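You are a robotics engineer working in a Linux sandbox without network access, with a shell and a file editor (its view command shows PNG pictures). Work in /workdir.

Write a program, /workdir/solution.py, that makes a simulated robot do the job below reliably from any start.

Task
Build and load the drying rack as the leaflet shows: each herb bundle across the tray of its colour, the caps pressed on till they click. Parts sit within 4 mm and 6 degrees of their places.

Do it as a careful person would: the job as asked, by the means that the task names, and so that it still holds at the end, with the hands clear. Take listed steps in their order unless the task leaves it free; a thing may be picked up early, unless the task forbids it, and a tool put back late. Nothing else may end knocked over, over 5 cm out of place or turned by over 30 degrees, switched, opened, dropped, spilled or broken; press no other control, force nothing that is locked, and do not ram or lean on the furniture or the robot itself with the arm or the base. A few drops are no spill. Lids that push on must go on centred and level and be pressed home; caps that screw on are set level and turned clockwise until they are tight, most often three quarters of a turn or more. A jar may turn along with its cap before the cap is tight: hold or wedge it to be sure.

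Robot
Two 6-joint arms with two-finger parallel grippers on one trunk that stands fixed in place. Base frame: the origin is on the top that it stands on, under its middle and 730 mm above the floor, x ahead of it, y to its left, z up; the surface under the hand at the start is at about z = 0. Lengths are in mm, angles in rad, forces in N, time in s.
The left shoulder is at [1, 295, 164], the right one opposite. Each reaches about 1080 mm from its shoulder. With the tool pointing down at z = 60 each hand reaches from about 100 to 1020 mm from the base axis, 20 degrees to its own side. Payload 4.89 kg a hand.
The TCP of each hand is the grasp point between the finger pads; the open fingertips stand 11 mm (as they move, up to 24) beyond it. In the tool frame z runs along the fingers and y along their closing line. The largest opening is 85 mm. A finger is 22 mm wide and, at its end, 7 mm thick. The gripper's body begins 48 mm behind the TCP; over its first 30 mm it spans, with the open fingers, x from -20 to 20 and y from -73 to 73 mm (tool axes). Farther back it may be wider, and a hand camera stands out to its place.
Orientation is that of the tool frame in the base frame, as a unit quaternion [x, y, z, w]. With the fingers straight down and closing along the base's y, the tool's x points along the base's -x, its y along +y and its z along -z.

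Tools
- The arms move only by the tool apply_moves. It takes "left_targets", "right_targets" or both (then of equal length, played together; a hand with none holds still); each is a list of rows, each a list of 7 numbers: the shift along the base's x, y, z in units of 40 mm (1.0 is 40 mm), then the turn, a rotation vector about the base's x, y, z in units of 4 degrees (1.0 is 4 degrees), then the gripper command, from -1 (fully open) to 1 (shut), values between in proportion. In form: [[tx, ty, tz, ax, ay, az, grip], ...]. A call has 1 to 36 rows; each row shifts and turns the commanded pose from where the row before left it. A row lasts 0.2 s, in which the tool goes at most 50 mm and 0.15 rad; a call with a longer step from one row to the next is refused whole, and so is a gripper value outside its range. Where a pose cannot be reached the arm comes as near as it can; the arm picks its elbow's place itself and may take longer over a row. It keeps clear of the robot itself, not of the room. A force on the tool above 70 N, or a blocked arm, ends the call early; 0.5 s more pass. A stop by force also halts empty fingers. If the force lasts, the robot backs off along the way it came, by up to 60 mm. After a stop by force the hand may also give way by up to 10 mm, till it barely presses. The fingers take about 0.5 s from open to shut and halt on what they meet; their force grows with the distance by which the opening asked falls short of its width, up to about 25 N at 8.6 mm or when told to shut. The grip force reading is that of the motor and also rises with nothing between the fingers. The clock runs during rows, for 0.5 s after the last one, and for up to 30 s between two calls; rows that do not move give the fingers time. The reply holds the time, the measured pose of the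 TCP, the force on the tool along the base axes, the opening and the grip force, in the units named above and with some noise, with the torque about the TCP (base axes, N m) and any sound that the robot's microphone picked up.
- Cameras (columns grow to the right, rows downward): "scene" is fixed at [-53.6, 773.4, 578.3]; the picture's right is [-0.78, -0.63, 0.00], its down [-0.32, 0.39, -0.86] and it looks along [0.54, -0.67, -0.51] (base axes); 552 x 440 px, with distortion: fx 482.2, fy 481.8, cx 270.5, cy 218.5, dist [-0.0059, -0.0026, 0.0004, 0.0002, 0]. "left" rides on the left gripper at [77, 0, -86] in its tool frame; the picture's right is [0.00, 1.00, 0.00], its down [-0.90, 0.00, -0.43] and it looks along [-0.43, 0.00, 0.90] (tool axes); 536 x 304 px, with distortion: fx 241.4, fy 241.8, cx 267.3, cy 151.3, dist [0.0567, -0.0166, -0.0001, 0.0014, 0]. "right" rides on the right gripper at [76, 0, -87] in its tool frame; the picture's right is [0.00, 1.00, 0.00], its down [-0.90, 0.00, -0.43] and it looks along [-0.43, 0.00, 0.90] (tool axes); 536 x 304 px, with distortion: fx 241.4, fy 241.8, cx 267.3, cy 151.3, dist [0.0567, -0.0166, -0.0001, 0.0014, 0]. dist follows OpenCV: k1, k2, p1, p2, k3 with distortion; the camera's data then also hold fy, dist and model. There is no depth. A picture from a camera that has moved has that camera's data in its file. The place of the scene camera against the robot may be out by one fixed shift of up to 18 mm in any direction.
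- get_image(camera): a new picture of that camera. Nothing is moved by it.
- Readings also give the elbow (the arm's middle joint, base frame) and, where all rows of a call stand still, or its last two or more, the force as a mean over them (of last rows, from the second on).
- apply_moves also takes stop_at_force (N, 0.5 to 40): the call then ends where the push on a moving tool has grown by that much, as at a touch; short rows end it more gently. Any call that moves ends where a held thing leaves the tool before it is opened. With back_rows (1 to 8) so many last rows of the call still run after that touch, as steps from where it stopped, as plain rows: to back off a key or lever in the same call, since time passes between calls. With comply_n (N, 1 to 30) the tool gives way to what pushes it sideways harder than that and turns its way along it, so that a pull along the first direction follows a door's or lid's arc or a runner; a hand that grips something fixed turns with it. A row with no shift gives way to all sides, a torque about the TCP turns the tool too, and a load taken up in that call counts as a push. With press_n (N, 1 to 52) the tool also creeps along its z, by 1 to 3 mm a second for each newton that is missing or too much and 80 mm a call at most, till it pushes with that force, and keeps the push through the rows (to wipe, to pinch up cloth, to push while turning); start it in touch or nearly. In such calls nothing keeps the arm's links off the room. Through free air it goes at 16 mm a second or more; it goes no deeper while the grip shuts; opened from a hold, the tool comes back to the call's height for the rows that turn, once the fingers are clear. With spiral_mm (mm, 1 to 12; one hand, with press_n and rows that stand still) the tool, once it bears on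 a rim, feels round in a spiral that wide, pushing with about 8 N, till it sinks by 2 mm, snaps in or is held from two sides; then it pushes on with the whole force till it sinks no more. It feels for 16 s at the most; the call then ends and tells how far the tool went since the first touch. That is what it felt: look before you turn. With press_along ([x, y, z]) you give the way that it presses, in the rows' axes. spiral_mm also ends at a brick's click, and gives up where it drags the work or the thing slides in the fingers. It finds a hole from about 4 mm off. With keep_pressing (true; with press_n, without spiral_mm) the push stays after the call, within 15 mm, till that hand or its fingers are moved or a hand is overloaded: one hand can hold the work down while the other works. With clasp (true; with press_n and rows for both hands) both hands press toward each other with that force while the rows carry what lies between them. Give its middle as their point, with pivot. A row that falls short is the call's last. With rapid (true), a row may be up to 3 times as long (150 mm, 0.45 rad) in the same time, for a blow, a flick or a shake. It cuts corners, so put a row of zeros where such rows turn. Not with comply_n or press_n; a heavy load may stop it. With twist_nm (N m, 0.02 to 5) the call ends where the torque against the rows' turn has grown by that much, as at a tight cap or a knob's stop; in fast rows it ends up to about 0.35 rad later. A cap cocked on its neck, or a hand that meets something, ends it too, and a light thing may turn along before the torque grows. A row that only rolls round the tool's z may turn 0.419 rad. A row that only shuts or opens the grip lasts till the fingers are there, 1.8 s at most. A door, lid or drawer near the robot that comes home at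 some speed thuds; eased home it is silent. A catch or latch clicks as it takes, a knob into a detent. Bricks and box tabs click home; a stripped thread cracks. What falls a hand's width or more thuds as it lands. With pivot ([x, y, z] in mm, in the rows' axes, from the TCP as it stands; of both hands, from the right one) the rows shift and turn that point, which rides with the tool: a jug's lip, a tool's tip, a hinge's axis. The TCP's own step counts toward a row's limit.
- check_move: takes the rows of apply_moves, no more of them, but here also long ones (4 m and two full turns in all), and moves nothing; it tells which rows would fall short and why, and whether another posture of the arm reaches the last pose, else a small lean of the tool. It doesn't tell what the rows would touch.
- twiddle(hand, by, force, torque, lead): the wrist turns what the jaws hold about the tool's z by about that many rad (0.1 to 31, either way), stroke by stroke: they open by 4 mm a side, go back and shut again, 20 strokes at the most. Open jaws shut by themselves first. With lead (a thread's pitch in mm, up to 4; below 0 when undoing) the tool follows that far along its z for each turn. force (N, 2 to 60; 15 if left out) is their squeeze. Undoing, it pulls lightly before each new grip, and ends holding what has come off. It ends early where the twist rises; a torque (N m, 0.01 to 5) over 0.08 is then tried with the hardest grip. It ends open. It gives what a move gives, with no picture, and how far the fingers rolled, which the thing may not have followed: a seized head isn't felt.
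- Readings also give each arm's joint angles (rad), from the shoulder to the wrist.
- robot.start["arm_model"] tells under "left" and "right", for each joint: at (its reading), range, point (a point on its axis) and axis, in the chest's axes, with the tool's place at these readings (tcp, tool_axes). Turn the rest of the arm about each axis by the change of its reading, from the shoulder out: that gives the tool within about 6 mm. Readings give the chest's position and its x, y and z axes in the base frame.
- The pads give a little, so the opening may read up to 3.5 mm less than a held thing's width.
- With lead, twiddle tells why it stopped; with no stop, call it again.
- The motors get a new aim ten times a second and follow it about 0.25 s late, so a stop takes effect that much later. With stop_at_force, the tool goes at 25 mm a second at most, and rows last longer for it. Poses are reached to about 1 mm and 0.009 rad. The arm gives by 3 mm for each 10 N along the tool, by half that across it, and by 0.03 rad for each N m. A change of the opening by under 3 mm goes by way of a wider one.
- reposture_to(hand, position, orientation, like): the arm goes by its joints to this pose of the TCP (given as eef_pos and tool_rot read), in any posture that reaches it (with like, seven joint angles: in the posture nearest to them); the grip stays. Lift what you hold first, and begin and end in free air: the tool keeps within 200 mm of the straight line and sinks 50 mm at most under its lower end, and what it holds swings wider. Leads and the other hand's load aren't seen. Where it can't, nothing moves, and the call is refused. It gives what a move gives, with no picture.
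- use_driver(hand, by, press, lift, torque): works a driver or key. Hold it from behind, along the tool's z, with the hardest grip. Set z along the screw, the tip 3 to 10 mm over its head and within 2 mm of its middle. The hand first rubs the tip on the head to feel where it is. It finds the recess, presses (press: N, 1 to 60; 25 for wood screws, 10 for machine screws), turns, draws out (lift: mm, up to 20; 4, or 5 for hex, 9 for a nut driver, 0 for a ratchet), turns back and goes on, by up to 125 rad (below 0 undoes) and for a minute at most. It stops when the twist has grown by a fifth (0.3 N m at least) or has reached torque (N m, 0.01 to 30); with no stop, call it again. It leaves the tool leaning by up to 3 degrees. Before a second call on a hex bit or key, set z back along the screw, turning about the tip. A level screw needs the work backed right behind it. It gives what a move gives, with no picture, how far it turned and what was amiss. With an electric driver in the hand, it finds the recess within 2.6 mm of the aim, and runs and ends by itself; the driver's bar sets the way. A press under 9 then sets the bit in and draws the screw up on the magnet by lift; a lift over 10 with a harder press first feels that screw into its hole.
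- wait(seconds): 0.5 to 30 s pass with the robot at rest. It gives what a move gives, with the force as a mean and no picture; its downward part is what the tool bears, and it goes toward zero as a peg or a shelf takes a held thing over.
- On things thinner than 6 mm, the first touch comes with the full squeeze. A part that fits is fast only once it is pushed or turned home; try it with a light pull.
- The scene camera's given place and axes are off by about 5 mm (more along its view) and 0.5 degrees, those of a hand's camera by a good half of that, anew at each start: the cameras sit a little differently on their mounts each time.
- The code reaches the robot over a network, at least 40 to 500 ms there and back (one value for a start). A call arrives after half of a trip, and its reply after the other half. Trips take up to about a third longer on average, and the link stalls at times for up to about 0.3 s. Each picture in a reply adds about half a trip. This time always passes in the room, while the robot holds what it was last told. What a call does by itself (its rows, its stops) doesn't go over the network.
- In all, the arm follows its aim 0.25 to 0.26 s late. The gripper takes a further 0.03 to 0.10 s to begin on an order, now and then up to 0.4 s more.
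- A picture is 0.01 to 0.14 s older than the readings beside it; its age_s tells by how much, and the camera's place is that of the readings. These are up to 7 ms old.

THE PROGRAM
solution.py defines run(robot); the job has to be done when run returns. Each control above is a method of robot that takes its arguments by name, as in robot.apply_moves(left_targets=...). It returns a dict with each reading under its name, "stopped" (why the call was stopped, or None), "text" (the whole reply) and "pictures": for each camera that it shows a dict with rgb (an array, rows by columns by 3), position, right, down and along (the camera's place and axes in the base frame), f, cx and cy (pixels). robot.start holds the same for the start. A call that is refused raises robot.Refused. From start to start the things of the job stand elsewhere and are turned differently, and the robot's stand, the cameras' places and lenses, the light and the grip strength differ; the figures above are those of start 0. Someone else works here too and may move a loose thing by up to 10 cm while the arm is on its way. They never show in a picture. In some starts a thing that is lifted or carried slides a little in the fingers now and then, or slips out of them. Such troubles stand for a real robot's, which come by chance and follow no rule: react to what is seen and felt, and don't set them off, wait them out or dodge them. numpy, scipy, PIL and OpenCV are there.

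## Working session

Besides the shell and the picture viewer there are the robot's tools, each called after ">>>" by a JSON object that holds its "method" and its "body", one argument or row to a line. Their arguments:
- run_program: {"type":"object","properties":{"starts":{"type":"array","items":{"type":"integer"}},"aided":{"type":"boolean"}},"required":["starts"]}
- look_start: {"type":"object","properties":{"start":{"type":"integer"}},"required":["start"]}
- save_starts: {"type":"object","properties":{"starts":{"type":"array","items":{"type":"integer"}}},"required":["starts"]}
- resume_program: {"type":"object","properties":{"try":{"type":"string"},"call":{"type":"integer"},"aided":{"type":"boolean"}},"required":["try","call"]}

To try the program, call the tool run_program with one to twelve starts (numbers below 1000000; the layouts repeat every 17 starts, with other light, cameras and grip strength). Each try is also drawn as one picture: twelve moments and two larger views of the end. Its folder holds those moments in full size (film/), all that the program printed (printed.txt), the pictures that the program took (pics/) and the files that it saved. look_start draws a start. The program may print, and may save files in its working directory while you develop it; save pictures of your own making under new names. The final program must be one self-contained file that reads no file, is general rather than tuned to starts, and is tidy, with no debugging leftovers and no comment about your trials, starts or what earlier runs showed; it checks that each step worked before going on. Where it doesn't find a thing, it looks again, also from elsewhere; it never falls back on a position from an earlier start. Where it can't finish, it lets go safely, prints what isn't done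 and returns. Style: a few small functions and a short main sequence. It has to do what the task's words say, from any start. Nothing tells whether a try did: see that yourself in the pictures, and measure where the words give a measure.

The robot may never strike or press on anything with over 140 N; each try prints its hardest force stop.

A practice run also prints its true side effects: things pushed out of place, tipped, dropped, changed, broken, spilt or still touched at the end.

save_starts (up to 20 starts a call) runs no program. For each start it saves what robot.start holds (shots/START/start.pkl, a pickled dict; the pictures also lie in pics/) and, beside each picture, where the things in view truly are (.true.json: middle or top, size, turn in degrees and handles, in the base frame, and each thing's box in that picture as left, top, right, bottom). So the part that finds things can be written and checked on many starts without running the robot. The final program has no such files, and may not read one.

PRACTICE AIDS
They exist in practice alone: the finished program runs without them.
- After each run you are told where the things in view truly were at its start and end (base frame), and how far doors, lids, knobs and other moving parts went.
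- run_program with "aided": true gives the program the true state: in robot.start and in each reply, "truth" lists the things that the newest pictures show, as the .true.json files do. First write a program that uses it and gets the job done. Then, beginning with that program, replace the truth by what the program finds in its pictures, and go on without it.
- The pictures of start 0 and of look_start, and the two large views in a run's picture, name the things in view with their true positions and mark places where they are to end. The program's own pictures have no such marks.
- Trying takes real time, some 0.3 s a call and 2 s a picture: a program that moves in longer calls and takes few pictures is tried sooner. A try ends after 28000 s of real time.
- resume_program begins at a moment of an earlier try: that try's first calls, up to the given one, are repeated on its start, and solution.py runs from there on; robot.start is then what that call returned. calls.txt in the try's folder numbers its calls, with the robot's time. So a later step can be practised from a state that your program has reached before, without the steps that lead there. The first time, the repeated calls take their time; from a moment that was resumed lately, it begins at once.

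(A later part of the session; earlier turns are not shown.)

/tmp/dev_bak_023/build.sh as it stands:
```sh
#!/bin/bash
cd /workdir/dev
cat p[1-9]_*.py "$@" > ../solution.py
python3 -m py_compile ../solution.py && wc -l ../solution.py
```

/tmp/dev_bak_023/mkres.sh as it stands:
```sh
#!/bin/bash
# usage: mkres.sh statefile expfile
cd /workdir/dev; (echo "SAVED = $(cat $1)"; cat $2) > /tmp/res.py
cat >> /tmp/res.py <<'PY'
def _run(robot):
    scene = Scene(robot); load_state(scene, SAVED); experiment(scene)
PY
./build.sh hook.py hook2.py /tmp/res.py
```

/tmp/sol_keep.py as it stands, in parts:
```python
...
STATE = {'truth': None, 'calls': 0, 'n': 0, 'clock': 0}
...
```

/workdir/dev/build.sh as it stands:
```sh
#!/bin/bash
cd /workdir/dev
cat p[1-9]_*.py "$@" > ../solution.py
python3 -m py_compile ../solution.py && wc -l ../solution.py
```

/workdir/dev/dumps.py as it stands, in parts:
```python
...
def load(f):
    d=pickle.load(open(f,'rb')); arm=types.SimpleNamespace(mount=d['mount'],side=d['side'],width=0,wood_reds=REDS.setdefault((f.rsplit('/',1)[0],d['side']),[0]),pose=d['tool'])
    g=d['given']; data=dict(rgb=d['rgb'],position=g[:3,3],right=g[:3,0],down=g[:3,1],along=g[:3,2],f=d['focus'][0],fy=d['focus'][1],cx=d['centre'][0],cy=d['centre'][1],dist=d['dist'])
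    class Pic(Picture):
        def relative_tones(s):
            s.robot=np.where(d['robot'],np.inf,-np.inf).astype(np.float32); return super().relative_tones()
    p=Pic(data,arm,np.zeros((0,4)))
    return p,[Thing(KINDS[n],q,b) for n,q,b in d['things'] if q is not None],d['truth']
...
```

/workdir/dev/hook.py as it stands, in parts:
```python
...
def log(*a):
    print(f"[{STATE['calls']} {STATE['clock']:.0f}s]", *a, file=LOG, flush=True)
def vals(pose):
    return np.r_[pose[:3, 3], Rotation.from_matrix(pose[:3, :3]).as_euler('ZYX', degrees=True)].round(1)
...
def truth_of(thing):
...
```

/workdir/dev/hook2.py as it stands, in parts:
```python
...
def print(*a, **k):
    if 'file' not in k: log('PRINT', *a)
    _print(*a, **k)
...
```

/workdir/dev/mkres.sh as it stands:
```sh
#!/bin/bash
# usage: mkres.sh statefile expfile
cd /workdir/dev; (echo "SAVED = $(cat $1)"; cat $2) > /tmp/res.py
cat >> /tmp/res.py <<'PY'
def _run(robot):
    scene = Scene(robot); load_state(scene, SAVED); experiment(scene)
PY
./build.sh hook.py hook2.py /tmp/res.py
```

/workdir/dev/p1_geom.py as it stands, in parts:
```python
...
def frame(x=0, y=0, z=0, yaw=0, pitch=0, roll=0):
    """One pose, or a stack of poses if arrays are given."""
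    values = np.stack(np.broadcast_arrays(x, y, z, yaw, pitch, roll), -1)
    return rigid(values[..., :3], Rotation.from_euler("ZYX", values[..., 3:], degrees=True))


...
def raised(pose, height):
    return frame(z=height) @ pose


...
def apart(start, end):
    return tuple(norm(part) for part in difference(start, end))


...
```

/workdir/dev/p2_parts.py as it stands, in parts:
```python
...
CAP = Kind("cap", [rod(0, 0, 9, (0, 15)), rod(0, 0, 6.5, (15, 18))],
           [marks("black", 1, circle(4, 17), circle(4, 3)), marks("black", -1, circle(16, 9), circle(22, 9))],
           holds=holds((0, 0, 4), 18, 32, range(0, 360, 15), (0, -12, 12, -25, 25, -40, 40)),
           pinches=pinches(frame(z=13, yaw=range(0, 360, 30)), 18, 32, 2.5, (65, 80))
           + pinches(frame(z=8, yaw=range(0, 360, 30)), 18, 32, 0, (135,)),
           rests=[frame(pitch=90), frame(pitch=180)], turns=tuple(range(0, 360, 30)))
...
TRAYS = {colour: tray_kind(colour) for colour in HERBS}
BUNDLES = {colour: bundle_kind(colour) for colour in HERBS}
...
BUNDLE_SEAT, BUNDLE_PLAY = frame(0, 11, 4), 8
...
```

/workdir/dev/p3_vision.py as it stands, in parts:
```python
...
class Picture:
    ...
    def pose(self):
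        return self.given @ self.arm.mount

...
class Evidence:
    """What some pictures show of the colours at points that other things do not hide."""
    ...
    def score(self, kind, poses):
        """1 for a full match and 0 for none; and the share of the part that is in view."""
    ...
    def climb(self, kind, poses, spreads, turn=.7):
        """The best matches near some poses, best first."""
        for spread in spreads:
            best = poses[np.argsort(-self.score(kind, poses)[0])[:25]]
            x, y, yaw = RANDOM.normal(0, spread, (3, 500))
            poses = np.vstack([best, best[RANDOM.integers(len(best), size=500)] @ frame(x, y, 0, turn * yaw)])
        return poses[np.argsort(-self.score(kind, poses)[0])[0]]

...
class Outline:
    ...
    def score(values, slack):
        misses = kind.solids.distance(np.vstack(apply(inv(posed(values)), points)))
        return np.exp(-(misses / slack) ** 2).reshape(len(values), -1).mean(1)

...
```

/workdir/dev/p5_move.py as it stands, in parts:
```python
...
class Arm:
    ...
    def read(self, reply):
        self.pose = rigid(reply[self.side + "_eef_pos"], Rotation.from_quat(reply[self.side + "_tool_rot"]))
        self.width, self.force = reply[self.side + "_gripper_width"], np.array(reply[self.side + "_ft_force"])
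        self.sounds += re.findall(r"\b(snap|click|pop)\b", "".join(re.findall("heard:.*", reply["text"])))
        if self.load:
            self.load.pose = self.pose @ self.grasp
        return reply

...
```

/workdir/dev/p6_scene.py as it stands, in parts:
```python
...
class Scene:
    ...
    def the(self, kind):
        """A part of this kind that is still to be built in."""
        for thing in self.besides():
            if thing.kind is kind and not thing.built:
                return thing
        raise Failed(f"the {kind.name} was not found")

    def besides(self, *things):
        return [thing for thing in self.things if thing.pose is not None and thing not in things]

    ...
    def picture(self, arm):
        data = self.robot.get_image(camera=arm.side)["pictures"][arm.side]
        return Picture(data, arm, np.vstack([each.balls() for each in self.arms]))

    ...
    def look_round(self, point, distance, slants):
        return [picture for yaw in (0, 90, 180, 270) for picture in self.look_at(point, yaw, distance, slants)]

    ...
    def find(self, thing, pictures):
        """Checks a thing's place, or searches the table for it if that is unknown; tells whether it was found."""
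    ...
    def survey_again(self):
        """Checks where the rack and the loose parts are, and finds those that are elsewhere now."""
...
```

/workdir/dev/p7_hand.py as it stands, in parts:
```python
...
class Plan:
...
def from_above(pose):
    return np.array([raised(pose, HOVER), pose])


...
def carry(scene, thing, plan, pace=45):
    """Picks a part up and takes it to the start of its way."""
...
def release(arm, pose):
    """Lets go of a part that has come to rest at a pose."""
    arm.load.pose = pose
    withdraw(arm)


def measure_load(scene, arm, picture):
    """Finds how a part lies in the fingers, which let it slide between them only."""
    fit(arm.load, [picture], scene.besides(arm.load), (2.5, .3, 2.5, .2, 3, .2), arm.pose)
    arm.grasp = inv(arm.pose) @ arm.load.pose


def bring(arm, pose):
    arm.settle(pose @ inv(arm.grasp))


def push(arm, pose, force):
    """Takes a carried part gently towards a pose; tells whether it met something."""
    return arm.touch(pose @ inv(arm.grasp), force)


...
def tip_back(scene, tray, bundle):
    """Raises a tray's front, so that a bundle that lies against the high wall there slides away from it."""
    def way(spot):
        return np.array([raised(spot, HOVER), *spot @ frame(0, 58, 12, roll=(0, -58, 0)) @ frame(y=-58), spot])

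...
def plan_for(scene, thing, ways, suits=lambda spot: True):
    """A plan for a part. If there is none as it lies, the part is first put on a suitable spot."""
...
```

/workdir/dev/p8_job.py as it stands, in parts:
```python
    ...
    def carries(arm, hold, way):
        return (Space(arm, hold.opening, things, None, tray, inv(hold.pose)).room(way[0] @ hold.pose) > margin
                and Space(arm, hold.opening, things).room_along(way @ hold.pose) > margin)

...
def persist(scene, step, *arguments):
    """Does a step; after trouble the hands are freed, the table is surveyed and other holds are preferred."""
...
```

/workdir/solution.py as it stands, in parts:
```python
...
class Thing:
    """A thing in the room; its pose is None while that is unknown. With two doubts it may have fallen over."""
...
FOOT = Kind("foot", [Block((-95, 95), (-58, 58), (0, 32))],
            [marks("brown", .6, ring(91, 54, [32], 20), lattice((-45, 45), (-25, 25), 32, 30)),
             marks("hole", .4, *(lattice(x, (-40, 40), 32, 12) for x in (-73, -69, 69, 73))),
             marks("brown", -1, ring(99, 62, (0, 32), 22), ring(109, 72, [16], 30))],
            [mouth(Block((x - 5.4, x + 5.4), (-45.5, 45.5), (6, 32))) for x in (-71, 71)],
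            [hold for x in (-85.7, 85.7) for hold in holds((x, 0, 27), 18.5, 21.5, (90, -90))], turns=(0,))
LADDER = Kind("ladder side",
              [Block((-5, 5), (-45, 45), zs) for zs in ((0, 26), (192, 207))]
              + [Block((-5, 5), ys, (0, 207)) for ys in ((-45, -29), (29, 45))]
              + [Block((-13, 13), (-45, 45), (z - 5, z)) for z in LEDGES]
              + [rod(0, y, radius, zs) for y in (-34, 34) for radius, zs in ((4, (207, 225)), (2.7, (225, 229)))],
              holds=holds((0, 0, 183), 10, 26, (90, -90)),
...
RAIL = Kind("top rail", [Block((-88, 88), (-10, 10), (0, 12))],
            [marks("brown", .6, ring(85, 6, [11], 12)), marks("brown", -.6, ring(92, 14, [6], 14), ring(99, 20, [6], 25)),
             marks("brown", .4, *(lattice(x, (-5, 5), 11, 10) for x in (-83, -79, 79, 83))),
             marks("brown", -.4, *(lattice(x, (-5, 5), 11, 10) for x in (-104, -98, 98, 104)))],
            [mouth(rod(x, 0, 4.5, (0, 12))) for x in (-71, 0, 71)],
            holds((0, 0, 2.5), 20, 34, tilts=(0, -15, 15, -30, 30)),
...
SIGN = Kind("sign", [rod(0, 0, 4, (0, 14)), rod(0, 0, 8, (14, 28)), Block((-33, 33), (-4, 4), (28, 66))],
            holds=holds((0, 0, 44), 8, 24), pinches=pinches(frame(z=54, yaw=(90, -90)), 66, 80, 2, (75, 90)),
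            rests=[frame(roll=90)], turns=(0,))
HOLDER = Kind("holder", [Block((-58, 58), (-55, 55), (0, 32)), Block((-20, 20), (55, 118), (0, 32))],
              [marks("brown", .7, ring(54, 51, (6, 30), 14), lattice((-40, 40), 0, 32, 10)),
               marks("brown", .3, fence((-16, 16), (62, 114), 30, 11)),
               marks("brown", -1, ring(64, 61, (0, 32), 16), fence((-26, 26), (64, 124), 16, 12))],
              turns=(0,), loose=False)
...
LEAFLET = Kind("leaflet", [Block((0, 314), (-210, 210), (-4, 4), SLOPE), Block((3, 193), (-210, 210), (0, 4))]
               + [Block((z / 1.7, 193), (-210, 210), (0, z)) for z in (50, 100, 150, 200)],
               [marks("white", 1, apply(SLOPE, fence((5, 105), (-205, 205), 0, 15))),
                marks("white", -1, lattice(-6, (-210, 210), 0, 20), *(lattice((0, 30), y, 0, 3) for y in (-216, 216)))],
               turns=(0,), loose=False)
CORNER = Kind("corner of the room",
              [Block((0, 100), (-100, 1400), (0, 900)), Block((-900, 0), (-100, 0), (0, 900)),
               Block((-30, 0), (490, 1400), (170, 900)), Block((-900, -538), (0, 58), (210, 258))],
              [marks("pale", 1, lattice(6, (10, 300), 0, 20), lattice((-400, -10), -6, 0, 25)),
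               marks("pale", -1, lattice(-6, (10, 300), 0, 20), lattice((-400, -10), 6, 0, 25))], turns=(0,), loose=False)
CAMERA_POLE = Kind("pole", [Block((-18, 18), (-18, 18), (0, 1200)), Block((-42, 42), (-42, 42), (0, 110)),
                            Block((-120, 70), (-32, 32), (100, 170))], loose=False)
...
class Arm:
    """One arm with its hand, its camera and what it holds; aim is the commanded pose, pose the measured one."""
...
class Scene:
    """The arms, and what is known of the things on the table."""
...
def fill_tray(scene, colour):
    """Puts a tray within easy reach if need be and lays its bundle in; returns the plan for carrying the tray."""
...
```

```bash
cd /workdir/dev; grep -n -i -A12 "^def tray_kind\|^TRAYS\|^BUNDLE_SEAT\|^SEATS\|^DEPTHS" p2_parts.py | head -120; cat hook2.py | head -40; cat exp5.py | head -40
```

```text
139:def tray_kind(colour):
140-    body = [Block((-76, 76), (-38, -30), (0, 24)), rod(0, 12, 8, (38, 58), frame(roll=90)),
141-            Block((-64, 64), (-30, 58), (0, 4)), Block((-64, 64), (52, 58), (0, 16)),
142-            Block((-64, -58), (-30, 58), (0, 16)), Block((58, 64), (-30, 58), (0, 16))]
143-    looks = [marks(colour, .55, lattice((-73, 73), -34, 23, 12)), marks(colour, .25, lattice((-4, 4), (-55, -43), 16, 6)),
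144-             marks(colour, -.75, lattice((-56, 56), -25, 22, 16), [(x, -44, 2) for x in (-65, -45, -20, 20, 45, 65)],
145-                   [(x, -34, z) for x in (-88, -80, 80, 88) for z in (2, 22)], [(x, -50, 12) for x in (-14, 14)]),
146-             marks("white", .2, fence((-52, 52), (-22, 46), 4, 18)),
147-             marks("white", -.25, fence((-69, 69), (-34, 63), 14, 20))]
148-    # A hand on a wall may only lean outwards, which raises the tray's far side and does not press it on the table.
149-    walls = [hold for x, y, yaws in ((0, 49, (0, 180)), (61, 0, (90, -90)), (-61, 0, (90, -90)))
150-             for hold in holds((x, y + 6, 6), 6, 22, yaws, (0, -15, 15, -22, 22, -30, 30, -42, 42), (0, -7, 7))
151-             if hold.pose[:2, 2] @ (x, y) < 1]
--
219:TRAYS = {colour: tray_kind(colour) for colour in HERBS}
220-BUNDLES = {colour: bundle_kind(colour) for colour in HERBS}
221-
222-# Where the parts stand in the holder, and where they belong on the foot.
223-STORED = [(LADDER, frame(0, -32, 6, 90)), (LADDER, frame(0, 32, 6, 90)), (SIGN, frame(0, 98, 21))]
224:SEATS = {LADDER: [frame(x, 0, 6) for x in (-71, 71)], RAIL: [frame(0, y, 213) for y in (34, -34)],
225-         CAP: [frame(x, y, 225) for y in (34, -34) for x in (-71, 71)], SIGN: [frame(0, 34, 211)]}
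226:DEPTHS = {LADDER: 26, RAIL: 22, CAP: 10, SIGN: 14}
227-TOPS = {LADDER: 207, RAIL: 12, CAP: 18, SIGN: 66}
228-TRAY_SEATS = {colour: frame(0, -17, 5 + ledge) for colour, ledge in zip(HERBS, LEDGES)}
229:BUNDLE_SEAT, BUNDLE_PLAY = frame(0, 11, 4), 8
230-PUSHING_HOLDS = holds((0, -51, 2), 16, 34, (90,), (26, 32, 38))
231-HOLDER.solids = Solids([Thing(kind, place) for kind, place in STORED] + [Thing(HOLDER, np.eye(4))])
232-
233-
SC = {}
def wrap(owner, name, after=None, before=None):
    get = (lambda: globals()[name]) if owner is None else (lambda: getattr(owner, name))
    inner = get()
    def outer(*a, **k):
        pre = before(*a, **k) if before else None
        r = inner(*a, **k)
        if after:
            try: after(r, pre, *a, **k)
            except Exception: log('HOOKERR', traceback.format_exc()[-300:])
        return r
    if owner is None: globals()[name] = outer
    else: setattr(owner, name, outer)
def _find(r, pre, scene, thing, pictures):
    sc = ''
    if thing.pose is not None and len(thing.kind.marks): sc = np.round(Evidence(pictures, scene.besides(thing)).score(thing.kind, thing.pose[None]), 2).ravel().tolist()
    if len(pictures) == 1 or pre is None or not r:
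        log('  find', thing.kind.name, len(pictures), 'OK' if r else 'NO', sc, round(STATE.get('agree', 0), 2), '' if thing.pose is None else f'{vals(thing.pose)[:4]} {truth_of(thing)}', dump('find', scene, pictures[0]) if len(pictures) == 1 else '')
wrap(Scene, 'find', _find, lambda scene, thing, pictures: thing.pose)
wrap(None, 'fit', lambda r, *a, **k: STATE.update(agree=r))
wrap(Scene, 'measure_rack', lambda r, pre, scene, p, *g: log('  rack', round(STATE['agree'], 2), vals(inv(pre) @ scene.foot.pose)[[0, 1, 3]], truth_of(scene.foot), '' if p[0].arm.load else dump('rack', scene, p[0])), lambda scene, p, *g: scene.foot.pose)
wrap(None, 'measure_load', lambda r, pre, scene, arm, p: log('  load', round(STATE['agree'], 2), vals(inv(pre) @ arm.load.pose), truth_of(arm.load), 'w', arm.width, dump('load', scene, p)), lambda scene, arm, p: arm.load.pose)
wrap(None, 'close_on', lambda r, pre, arm, t, hold: log('  grasp', t.kind.name, arm.side, vals(hold.pose), 'w', arm.width))
def _fallen(r, pre, scene, t):
    log('  FALLEN', t.kind.name, r, '' if t.pose is None else f"{vals(t.pose)} {truth_of(t)} agree {STATE['agree']:.2f}", [(u['name'], u['centre'], u['tilt']) for u in STATE['truth'] or [] if u['tilt'] > 4 and 'leaflet' not in u['name']])
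    for p in STATE.pop('round', []): dump('fallen', scene, p)
wrap(Scene, 'find_fallen', _fallen)
wrap(Scene, 'look_round', lambda r, *a: STATE.update(round=r))
wrap(None, 'press_home', lambda r, pre, scene, arm, part: log('  pressed', part.kind.name, arm.sounds))
def _touch(r, pre, arm, pose, force):
    if arm.load: log('  touch', force, r, vals(inv(SC['s'].foot.pose) @ arm.load.pose) if SC['s'].foot.pose is not None else '', arm.force, arm.width)
    elif r: log('  touch0', force, r, (arm.pose - pose)[:3, 3], arm.force, arm.width)
wrap(Arm, 'touch', _touch)
wrap(Scene, '__init__', lambda r, pre, scene, robot: SC.update(s=scene))
def _survey(r, pre, scene):
    log('survey', [vals(a.mount) for a in scene.arms], vals(scene.foot.pose), truth_of(scene.foot))
wrap(Scene, 'survey', _survey)
def _step(scene, step, *a):
    name = '_'.join([step.__name__] + [x if isinstance(x, str) else x.name.replace(' ', '') for x in a if not isinstance(x, np.ndarray)])
    save_state(scene, f"{STATE['calls']}_{name}")
def cluster(scene, spot, distance, slant, skip=None):
    best = None
    for arm in scene.arms:
        space = Space(arm, 85, scene.besides())
        for yaw in range(0, 360, 30):
            if skip is not None and abs((yaw - skip + 180) % 360 - 180) < 80: continue
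            c = viewpoint(spot, distance, yaw, slant); cam = frame(77, 0, -86, pitch=-25.5)
            poses = [c @ cam @ frame(x, y) @ inv(cam) for x, y in ((0, 0), (50, 0), (0, 60), (-50, 0), (0, -60))]
            r = min(map(space.room, poses))
            if best is None or r > best[0]: best = r, arm, poses, yaw
    r, arm, poses, yaw = best
    if r < 15: return [], yaw
    out = [scene.view(arm, poses[0])]
    for p in poses[1:]:
        arm.move(line(arm.aim, p)); out.append(scene.picture(arm))
    return out, yaw
def trial(scene, thing, tag, extra, hold=None):
    plan = choose(scene, thing, [from_above(thing.pose)], rough=thing.kind in TRAYS.values() and hold == 'wall')
    if not plan: return log('no plan', tag)
    arm = plan.arm; grasp(scene, thing, plan)
    try:
        arm.lift(70); arm.move(line(arm.aim, extra(arm.aim)))
    except Failed as e: log('natural', e)
    last = arm.aim @ arm.grasp; arm.load = None; arm.grip(60); arm.lift(60); thing.pose = None
    spot = apply(last, [thing.kind.extent.mean(1)])[0] * (1, 1, 0)
    tall = thing.kind is LADDER
    guard = Thing(Kind('guard', [Block((-60, 60), (-60, 60), (0, 265 if tall else 70))], loose=False), frame(*spot)); scene.things.append(guard)
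    sets = {}
    sets['top'], yaw = cluster(scene, spot + (0, 0, 40 * tall), 420 if tall else 330, 0)
    if tall: sets['obl'], _ = cluster(scene, spot + (0, 0, 80), 400, 30, yaw)
    name = {'cap': 'dowel cap', 'sign': 'drying sign'}.get(thing.kind.name, thing.kind.name.replace(' tray', ' drying tray'))
    known = [apply(t.pose, [t.kind.extent.mean(1)])[0] for t in scene.besides() if t.kind is thing.kind] + GONE.get(name, [])
    c = [u for u in STATE['truth'] if u['name'] == name and all(norm(k - u['centre']) > 8 for k in known)]
    log('LIES', tag, vals(last), c)
    if c:
        u = min(c, key=lambda u: norm(spot - u['centre'])); GONE.setdefault(name, []).append(np.array(u['centre'])); sets['near'] = []
        for yaw in (0, 90, 180, 270):
            for a in sorted(scene.arms, key=lambda a: a is not arm):
                got = list(scene.views_of(a, [frame(*u['centre'], yaw)], 260 if tall else 170, (40, 25)))
                sets['near'] += got
```

```bash
cd /workdir/dev; cat > /tmp/e1.py <<'PY'
def experiment(scene):
    g = globals()
    real_clicked, real_thread, real_seen = clicked, thread, seen_beside_dowel
    def seen(scene, cap):
        ev = Evidence(scene.look_round(cap.middle, 170, (40, 25, 10)), scene.besides(cap))
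        found = ev.climb(CAP, cap.pose[None], (8, 4, 2, 1))
        r = apart(found, cap.pose)[0] > 6 or ev.score(CAP, found[None])[0] < .2
        log('SEEN', r, apart(found, cap.pose), ev.score(CAP, found[None]), ev.score(CAP, cap.pose[None]), truth_of(cap))
        return r
    g['seen_beside_dowel'] = seen
    g['clicked'] = lambda arm: False
    persist(scene, mount, CAP)
    g['clicked'] = real_clicked
    def bad(scene, arm, seat):
        g['thread'] = real_thread
        goal = scene.foot.pose @ frame(-np.sign(seat[0, 3]) * 14.5) @ seat
        bring(arm, raised(goal, 24)); measure_load(scene, arm, scene.picture(arm)); bring(arm, raised(goal, 20))
        push(arm, raised(goal, -10), 3)
    g['thread'] = bad
    persist(scene, mount, CAP)
    log('caps done')
    tray, bundle = scene.the(TRAYS['green']), scene.the(BUNDLES['green'])
    plan = plan_for(scene, bundle, [from_above(tray.pose @ BUNDLE_SEAT)])
    arm, seat = plan.arm, inv(tray.pose) @ plan.way[-1]
    carry(scene, bundle, plan)
    scene.find(tray, [scene.picture(arm)])
    bring(arm, raised(tray.pose @ frame(y=-22) @ seat, 26))
    release(arm, tray.pose @ frame(y=-22) @ seat)
    scene.survey_again()
    log('bundle in tray', vals(inv(tray.pose) @ bundle.pose), truth_of(bundle))
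    persist(scene, load_tray, 'green')
    log('done')
PY
./mkres.sh ../runs/030_start143/state_148_mount_cap.txt /tmp/e1.py
```

```text
1922 ../solution.py
```

>>> {"method": "resume_program", "body": {
  "try": "030_start143",
  "call": 148,
  "aided": true
}}

```text
start 143: the program ran to its end; ended at 1465 s after 705 calls; force stops 0; side effects: none; picture: runs/034_start143/film.png
truly, at the start (base frame, mm): rack foot middle [415.0, 36.0, 16.0], turned -96.0 degrees; ladder side middle [438.0, 237.0, 121.0], turned -90.0 degrees; top rail middle [379.0, 385.0, 6.0], turned -93.0 degrees; ladder side middle [438.0, 173.0, 121.0], turned -90.0 degrees; top rail middle [596.0, 438.0, 6.0], turned -84.0 degrees; green drying tray middle [227.0, -256.0, 12.0], turned 159.0 degrees; mint bundle middle [373.0, -413.0, 9.0], turned 91.0 degrees; yellow drying tray middle [280.0, 380.0, 12.0], turned -98.0 degrees; chamomile bundle middle [243.0, 70.0, 9.0], turned -180.0 degrees; red drying tray middle [226.0, -467.0, 12.0], turned 78.0 degrees; rose bundle middle [406.0, -171.0, 9.0], turned -13.0 degrees; purple drying tray middle [201.0, 198.0, 12.0], turned -14.0 degrees; lavender bundle middle [479.0, -372.0, 9.0], turned 92.0 degrees; drying sign middle [438.0, 303.0, 54.0], turned 0.0 degrees; dowel cap middle [435.0, -234.0, 9.0], turned 62.0 degrees; dowel cap middle [268.0, -145.0, 9.0], turned -96.0 degrees
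truly, at the end (base frame, mm): rack foot middle [415.0, 36.0, 16.0], turned -96.0 degrees; ladder side middle [407.0, -35.0, 121.0], turned -96.0 degrees; top rail middle [449.0, 32.0, 219.0], turned -96.0 degrees; ladder side middle [423.0, 107.0, 121.0], turned -96.0 degrees; top rail middle [382.0, 40.0, 219.0], turned -96.0 degrees; green drying tray middle [229.0, -250.0, 12.0], turned 156.0 degrees; mint bundle middle [234.0, -237.0, 13.0], turned -24.0 degrees; yellow drying tray middle [280.0, 380.0, 12.0], turned -98.0 degrees; chamomile bundle middle [243.0, 70.0, 9.0], turned -180.0 degrees; red drying tray middle [226.0, -467.0, 12.0], turned 78.0 degrees; rose bundle middle [406.0, -171.0, 9.0], turned -13.0 degrees; purple drying tray middle [201.0, 198.0, 12.0], turned -14.0 degrees; lavender bundle middle [479.0, -372.0, 9.0], turned 92.0 degrees; drying sign middle [438.0, 303.0, 54.0], turned 0.0 degrees; dowel cap middle [441.0, -39.0, 234.0], turned 67.0 degrees; dowel cap middle [268.0, -145.0, 9.0], turned -96.0 degrees
Trying again: the cap is not on its seat
Trying again: the fingers did not get the mint bundle
Trying again: the fingers did not get the mint bundle
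Trying again: the fingers did not get the mint bundle
Trying again: the fingers did not get the mint bundle
Trying again: the fingers did not get the mint bundle
Trying again: the fingers did not get the mint bundle
Trying again: the fingers did not get the mint bundle
CRASH
```

```bash
cd /workdir/runs/034_start143; grep -v "touch\|check:\|reply" log.txt | cut -c1-260 | head -70; echo ...; tail -25 log.txt | cut -c1-220
```

```text
[148 0s] STATE 148_mount_cap
[153 303s]   find cap 1 OK [0.76, 0.62] 0.82 [ 568.8 -309.2    0.   -90.1] err [133.8 -75.2  -0. ] yaw 27.9 tilt 0/0 d001_find
[158 311s]   grasp cap right [  0.    0.   27.5 180.    0.  180. ] w 17.8
[164 320s]   rack 0.71 [-0.3  2.  -0.1] err [ 1.5 -0.5  0. ] yaw -0.5 tilt 0/0 
[164 320s]   load 0.61 [ 0.1  0.1  0.3  0.  -0.3  0. ] err [188.4 246.8 249.1] yaw -0.3 tilt 0/0 w 17.8 d002_load
[194 373s] SEEN [False] (np.float64(4.163143568218184), np.float64(19.444067926657013)) (array([0.6]), array([0.6])) (array([0.4]), array([0.5])) err [190.4 247.2 225. ] yaw -0.5 tilt 0/0
[194 373s]   pressed cap []
[194 373s] STATE 194_mount_cap
[200 386s]   find cap 1 OK [0.67, 0.5] 0.79 [ 435.7 -233.3    0.  -115.3] err [0.7 0.7 0. ] yaw 2.7 tilt 0/0 d003_find
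[205 394s]   grasp cap right [  0.    0.   27.5  30.    0.  180. ] w 17.3
[211 403s]   load 0.68 [-0.3 -0.   0.5 -0.  -0.4  0.2] err [ 0.4  0.7 -0.5] yaw 1.5 tilt 1/1 w 17.3 d004_load
[242 458s] SEEN True (np.float64(17.050709453492534), np.float64(4.495097286139544)) (array([0.8]), array([0.8])) (array([0.1]), array([0.5])) err [ -0.7 -14.9   0. ] yaw 0.5 tilt 0/0
[242 458s] PRINT Trying again: the cap is not on its seat
[329 584s]   FALLEN cap True [445.  -25.6 222.4 -50.5  -0.   -0. ] err [ 2.  -1.6 -2.6] yaw 76.5 tilt 0/0 agree 0.47 []
[329 584s]   rack 0.31 [-0.3 -1.5  0.3] err [ 0.1 -0.1  0. ] yaw -0.2 tilt 0/0 d009_rack
[332 596s]   find cap 1 OK [0.53, 0.5] 0.8 [444.1 -21.8 222.4 -50.7] err [ 1.1  2.2 -2.6] yaw 76.3 tilt 0/0 d010_find
[337 604s]   grasp cap right [  2.4  -4.2  29.3 -60.   12.  180. ] w 17.6
[344 611s]   rack 0.76 [-0.7  0.5 -0.2] err [0.6 0.5 0. ] yaw -0.4 tilt 0/0 
[344 611s]   load 0.6 [ 0.3 -0.3  1.  -0.  -0.  -0. ] err [ 0.8  2.3 -2.2] yaw 76.7 tilt 0/0 w 17.6 d011_load
[349 619s] caps done
[353 626s]   find mint bundle 1 OK [0.94, 1.0] 0.6 [ 374.7 -411.5    0.    91.9] err [1.7 1.5 0. ] yaw 0.9 tilt 0/0 d012_find
[359 635s]   grasp mint bundle right [  6.1   0.   28.5 180.  -15.  180. ] w 32.0
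[364 643s]   find green tray 1 OK [0.56, 0.64] 0.44 [ 227.8 -256.3    0.   158. ] err [ 0.8 -0.3 -0. ] yaw -1.0 tilt 0/0 d013_find
[394 685s]   rack 0.31 [ 0.5 -0.1  0.3] err [0.5 0.1 0. ] yaw -0.1 tilt 0/0 d014_rack
[394 685s] bundle in tray [  1.  -19.5   4.  178.7   0.    0. ] err [3.4 8.9 0. ] yaw -0.8 tilt 0/0
[394 685s] STATE 394_load_tray_green
[399 702s]   find mint bundle 1 OK [0.42, 1.0] 0.91 [ 234.3 -238.5    4.   -23.3] err [ 3.3  7.5 -0. ] yaw -1.3 tilt 0/0 d015_find
[406 713s] PRINT Trying again: the fingers did not get the mint bundle
[434 752s]   rack 0.3 [0. 0. 0.] err [0.5 0.  0. ] yaw -0.1 tilt 0/0 d016_rack
[440 773s]   find mint bundle 1 OK [0.52, 0.87] 0.89 [ 232.5 -237.6    4.   -23.3] err [1.5 7.4 0. ] yaw -1.3 tilt 0/0 d017_find
[446 782s] PRINT Trying again: the fingers did not get the mint bundle
[534 909s]   FALLEN mint bundle True [ 233.6 -236.5    4.   156.5    0.     0. ] err [ 2.6  7.5 -0. ] yaw -0.5 tilt 0/0 agree 0.89 []
[534 909s]   rack 0.29 [-0.1 -0.2  0.1] err [0.4 0.2 0. ] yaw 0.0 tilt 0/0 d022_rack
[538 925s]   find mint bundle 1 OK [0.54, 0.92] 0.87 [ 231.7 -237.2    4.   157. ] err [0.7 6.8 0. ] yaw 0.0 tilt 0/0 d023_find
[545 940s] PRINT Trying again: the fingers did not get the mint bundle
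[573 982s]   rack 0.31 [-0.1  0.  -0.1] err [0.4 0.2 0. ] yaw -0.1 tilt 0/0 d024_rack
[578 999s]   find mint bundle 1 OK [0.63, 0.81] 0.85 [ 236.1 -235.4    4.   156.4] err [4.1 5.6 0. ] yaw -0.6 tilt 0/0 d025_find
[582 1007s] PRINT Trying again: the fingers did not get the mint bundle
[670 1131s]   FALLEN mint bundle True [ 236.2 -234.3    4.   -24.2    0.     0. ] err [4.2 6.7 0. ] yaw -1.2 tilt 0/0 agree 0.85 []
[670 1131s]   rack 0.32 [ 0.2 -0.2  0. ] err [0.2 0.1 0. ] yaw -0.0 tilt 0/0 d030_rack
[673 1140s]   find mint bundle 1 OK [0.61, 0.81] 0.86 [ 235.7 -234.7    4.   -24.5] err [ 3.7  6.3 -0. ] yaw -1.5 tilt 0/0 d031_find
[681 1157s] PRINT Trying again: the fingers did not get the mint bundle
[709 1196s]   rack 0.3 [-0.1  0.1 -0. ] err [0.4 0.2 0. ] yaw -0.0 tilt 0/0 d032_rack
[714 1214s]   find mint bundle 1 OK [0.58, 0.69] 0.89 [ 237.9 -233.5    4.   -24.8] err [ 3.9  5.5 -0. ] yaw 0.2 tilt 0/0 d033_find
[718 1222s] PRINT Trying again: the fingers did not get the mint bundle
[807 1350s]   FALLEN mint bundle True [ 238.5 -231.6    4.   -25.2    0.     0. ] err [4.5 6.4 0. ] yaw -1.2 tilt 0/0 agree 0.89 []
[807 1350s]   rack 0.3 [ 0.  -0.1 -0.1] err [0.3 0.2 0. ] yaw -0.1 tilt 0/0 d038_rack
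[811 1364s]   find mint bundle 1 OK [0.45, 0.69] 0.88 [ 241.  -233.7    4.   -23.3] err [7.  4.3 0. ] yaw 0.7 tilt 0/0 d039_find
[815 1371s] PRINT Trying again: the fingers did not get the mint bundle
[843 1413s]   rack 0.3 [-0.   0.1  0.1] err [0.4 0.2 0. ] yaw -0.1 tilt 0/0 d040_rack
[848 1457s]   find green tray 1 OK [0.63, 0.58] 0.32 [ 230.  -251.     0.   156.2] err [ 1. -1.  0.] yaw 0.2 tilt 0/0 d041_find
[853 1465s] Traceback (most recent call last):
  File "solution.py", line 1742, in persist
    return step(scene, *arguments)
  File "solution.py", line 1722, in load_tray
    slide_in(scene, colour, fill_tray(scene, colour))
                            ~~~~~~~~~^^^^^^^^^^^^^^^
  File "solution.py", line 1675, in fill_tray
    plan_for(scene, tray, ways, fillable)
    ~~~~~~~~^^^^^^^^^^^^^^^^^^^^^^^^^^^^^
  File "solution.py", line 1431, in plan_for
    shift(scene, thing, (plan.start for plan in plans if suits(plan.start) and passable(plan, thing.kind, things)))
    ~~~~~^^^^^^^^^^^^^^^^^^^^^^^^^^^^^^^^^^^^^^^^^^^^^^^^^^^^^^^^^^^^^^^^^^^^^^^^^^^^^^^^^^^^^^^^^^^^^^^^^^^^^^^^^^
  File "solution.py", line 1383, in shift
    carry(scene, thing, plan)
    ~~~~~^^^^^^^^^^^^^^^^^^^^
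  File "solution.py", line 1340, in carry
    grasp(scene, thing, plan)
    ~~~~~^^^^^^^^^^^^^^^^^^^^
  File "solution.py", line 1329, in grasp
...
  File "solution.py", line 1843, in outer
    r = inner(*a, **k)
  File "solution.py", line 1318, in close_on
    raise Failed(f"the fingers did not get the {thing.kind.name}")
<run_path>.Failed: the fingers did not get the green tray

The above exception was the direct cause of the following exception:

Traceback (most recent call last):
  File "solution.py", line 1885, in run
    try: _run(Spy(robot))
         ~~~~^^^^^^^^^^^^
  File "solution.py", line 1922, in _run
    scene = Scene(robot); load_state(scene, SAVED); experiment(scene)
                                                    ~~~~~~~~~~^^^^^^^
  File "solution.py", line 1919, in experiment
    persist(scene, load_tray, 'green')
    ~~~~~~~^^^^^^^^^^^^^^^^^^^^^^^^^^^
  File "solution.py", line 1843, in outer
    r = inner(*a, **k)
  File "solution.py", line 1745, in persist
    raise Failed(trouble) from trouble
<run_path>.Failed: the fingers did not get the green tray

[853 1465s] real time 1238.677758216858
```

```bash
cd /workdir/dev; python3 - <<'PY'
s=open('p8_job.py').read()
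s=s.replace("""    plan_for(scene, tray, ways, fillable)
    for slack""","""    if tray.carries(bundle) and (inv(tray.pose) @ bundle.pose)[1, 3] < -4:
        tip_back(scene, tray, bundle)
    plan_for(scene, tray, ways, fillable)
    for slack""")
open('p8_job.py','w').write(s)
PY
./build.sh; cat t_front.py | head -30; cat off.py | head -40
```

```text
1776 ../solution.py
exec(open('/workdir/dev/views.py').read())
for f in ('p5_move','p6_scene'): exec(open(f'/workdir/dev/{f}.py').read())
R=runs()
for k in map(int,sys.argv[1:]):
    P=overview_of(R[k],16); T=truth(k)
    class Rb: start=pickle.load(open(f'/workdir/shots/0/start.pkl','rb'))
    sc=Scene(Rb); sc.find_furniture(P[:8])
    sc.find(sc.foot,P[:8]); h=[t for t in sc.things if t.kind is HOLDER][0]; sc.find(h,P[:8]); sc.find_stored(h,P[:8])
    fit(sc.foot,P,sc.besides(sc.foot))
    def brownness(pose):
        def faces(picture):
            _, y, z = apply(inv(pose), [picture.pose[:3, 3]])[0]
            return -58 - y > .3 * z
        label = apply(pose, lattice((-28, 28), -58, (14, 18), 4))
        votes, seen = Evidence(P, sc.besides(sc.foot)).at(label, COLOURS.index("brown"), faces)
        return np.where(seen, votes, .6).mean(), seen.mean()
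    b=sorted((brownness(sc.foot.pose@frame(yaw=y)) for y in (0,180)))
    sc.find_front(P)
    print(k,k%17,len(P),np.round(b,2).ravel(),err(sc.foot,T).round(1),flush=True)
import pickle,glob,sys,time,types
sys.path.insert(0,'/workdir/dev')
for f in ('p1_geom','p2_parts','p3_vision','p4_body'): exec(open(f'/workdir/dev/{f}.py').read())
from lay import truth
def survey(k):
    run=glob.glob(f'/workdir/runs/00[78]_start{k}')[0]; out=[]
    for h,sg in(('r',-1),('l',1)):
        arm=types.SimpleNamespace(mount=np.eye(4),width=85,wood_reds=[0],side=h)
        for i in range(4):
            d,p,R,_,_=pickle.load(open(f'{run}/{h}s{i}.pkl','rb')); arm.pose=rigid(p,Rotation.from_matrix(R))
            balls=np.vstack([posture(sg,arm.pose,85)[1],posture(-sg,frame(430,-sg*430,360)@DOWN,85)[1]])
            out.append(Picture(d,arm,balls))
    return out
PCOL=np.array([(120,170,210),(80,120,150),(190,230,250),(65,25,5),(30,60,110),(-30,-60,-110),(90,90,90),(0,170,0),(0,230,255),(0,0,230),(200,0,140)])
def classes(p):
    im=(p.shares@PCOL).clip(0,255).astype(np.uint8); im[p.robot>0]//=2; return im
def overlay(p,things,f=2,others=()):
    im=cv2.resize(p.rgb[...,::-1],None,fx=f,fy=f,interpolation=cv2.INTER_CUBIC); S=Solids([*things,*others])
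    for t in things:
        if t.kind is CORNER: continue
        m,s=edge_points(t,p,S)
        for a,b in zip(p.project(apply(t.pose,m-s*.25)),p.project(apply(t.pose,m+s*.25))):
            if abs(a).max()<1000 and abs(b).max()<1000: cv2.line(im,tuple((((a+.5)*f-.5)*16).astype(int)),tuple((((b+.5)*f-.5)*16).astype(int)),(255,255,0),1,cv2.LINE_AA,4)
    return im
def sheet(ims,cols,out='/tmp/a.png'):
    h=max(i.shape[0] for i in ims); w=max(i.shape[1] for i in ims)
    ims=[np.pad(i,((0,h-i.shape[0]),(0,w-i.shape[1]),(0,0))) for i in ims]
    while len(ims)%cols: ims.append(ims[0]*0)
    cv2.imwrite(out,np.vstack([np.hstack(ims[i:i+cols]) for i in range(0,len(ims),cols)]))
NAME={'foot':'rack foot','top rail':'top rail','cap':'dowel cap','sign':'drying sign','ladder side':'ladder side'}
def err(t,T):
    n=NAME.get(t.kind.name,t.kind.name.replace(' tray',' drying tray'))
    if t.kind is HOLDER: return np.r_[t.pose[:2,3]-(438,T[1]['centre'][1]-32),heading(t.pose)]
    if t.kind is LEAFLET: return np.r_[t.pose[:2,3]-(535.5,T[1]['centre'][1]-232),heading(t.pose)]
    if t.kind is CORNER: return np.r_[t.pose[:2,3]-(745,T[1]['centre'][1]-832),heading(t.pose)]
    c=[u for u in T if u['name']==n]
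    if not c: return None
    u=min(c,key=lambda u:norm(t.pose[:2,3]-u['centre'][:2])); per=360 if 'tray' in n else 180
    e=np.r_[t.pose[:2,3]-u['centre'][:2],0 if t.kind is CAP else (heading(t.pose)-u['yaw']+per/2)%per-per/2]
    return None if t.kind is CAP and len(c)<4 and norm(e)>15 else e
```

```bash
cd /workdir/dev; mkdir -p bak6; cp ../solution.py bak6/; cat > /tmp/t_tip.py <<'PY'
import pickle, base64, zlib, time
exec(open('/workdir/solution.py').read())
class Rb: start=pickle.load(open('/workdir/shots/0/start.pkl','rb'))
scene=Scene(Rb)
d=pickle.loads(zlib.decompress(base64.b64decode(eval(open('/workdir/runs/034_start143/state_394_load_tray_green.txt').read()))))
kinds={k.name:k for k in [CAMERA_POLE,CORNER,LEAFLET,FOOT,RAIL,HOLDER,CAP,LADDER,SIGN,*TRAYS.values(),*BUNDLES.values()]}
scene.things=[Thing(kinds[n],*r) for n,*r in d['things']]
scene.corner,scene.leaflet=scene.things[1:3]; scene.foot=next(t for t in scene.things if t.kind is FOOT)
def carry(scene,thing,plan,pace=45):
    print('carry',thing.kind.name,plan.arm.side,np.round(plan.way[:,:3,3]).tolist(), np.round((plan.way@plan.hold.pose)[:,:3,2],2).tolist()); plan.arm.aim=plan.way[0]@plan.hold.pose
def lower(arm,g): print('lower')
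def release(arm,g): print('release')
def mv(self,poses,**k): print('move',len(poses)); self.aim=poses[-1]
Arm.move=mv
t=time.time()
try: fill_tray(scene,'green')
except Failed as e: print('Failed',e)
print(time.time()-t)
PY
timeout 60 python3 /tmp/t_tip.py; grep -c "log(\|STATE" ../solution.py; tail -5 ../solution.py
```

```text
carry green tray right [[239.0, -249.0, 70.0], [239.0, -249.0, 12.0], [266.0, -256.0, 61.0], [239.0, -249.0, 12.0], [239.0, -249.0, 0.0]] [[0.0, -0.0, -1.0], [0.0, -0.0, -1.0], [-0.82, 0.22, -0.53], [0.0, -0.0, -1.0], [0.0, -0.0, -1.0]]
move 6
move 20
move 20
lower
release
Failed the mint bundle was wedged in a tray
0.1837015151977539
1
        print(f"Not finished, because {trouble}. Not in place: {', '.join(missing)}.")
    with suppress(Failed, robot.Refused):
        free_hands(scene)
        for arm in scene.arms:
            scene.park(arm)
```

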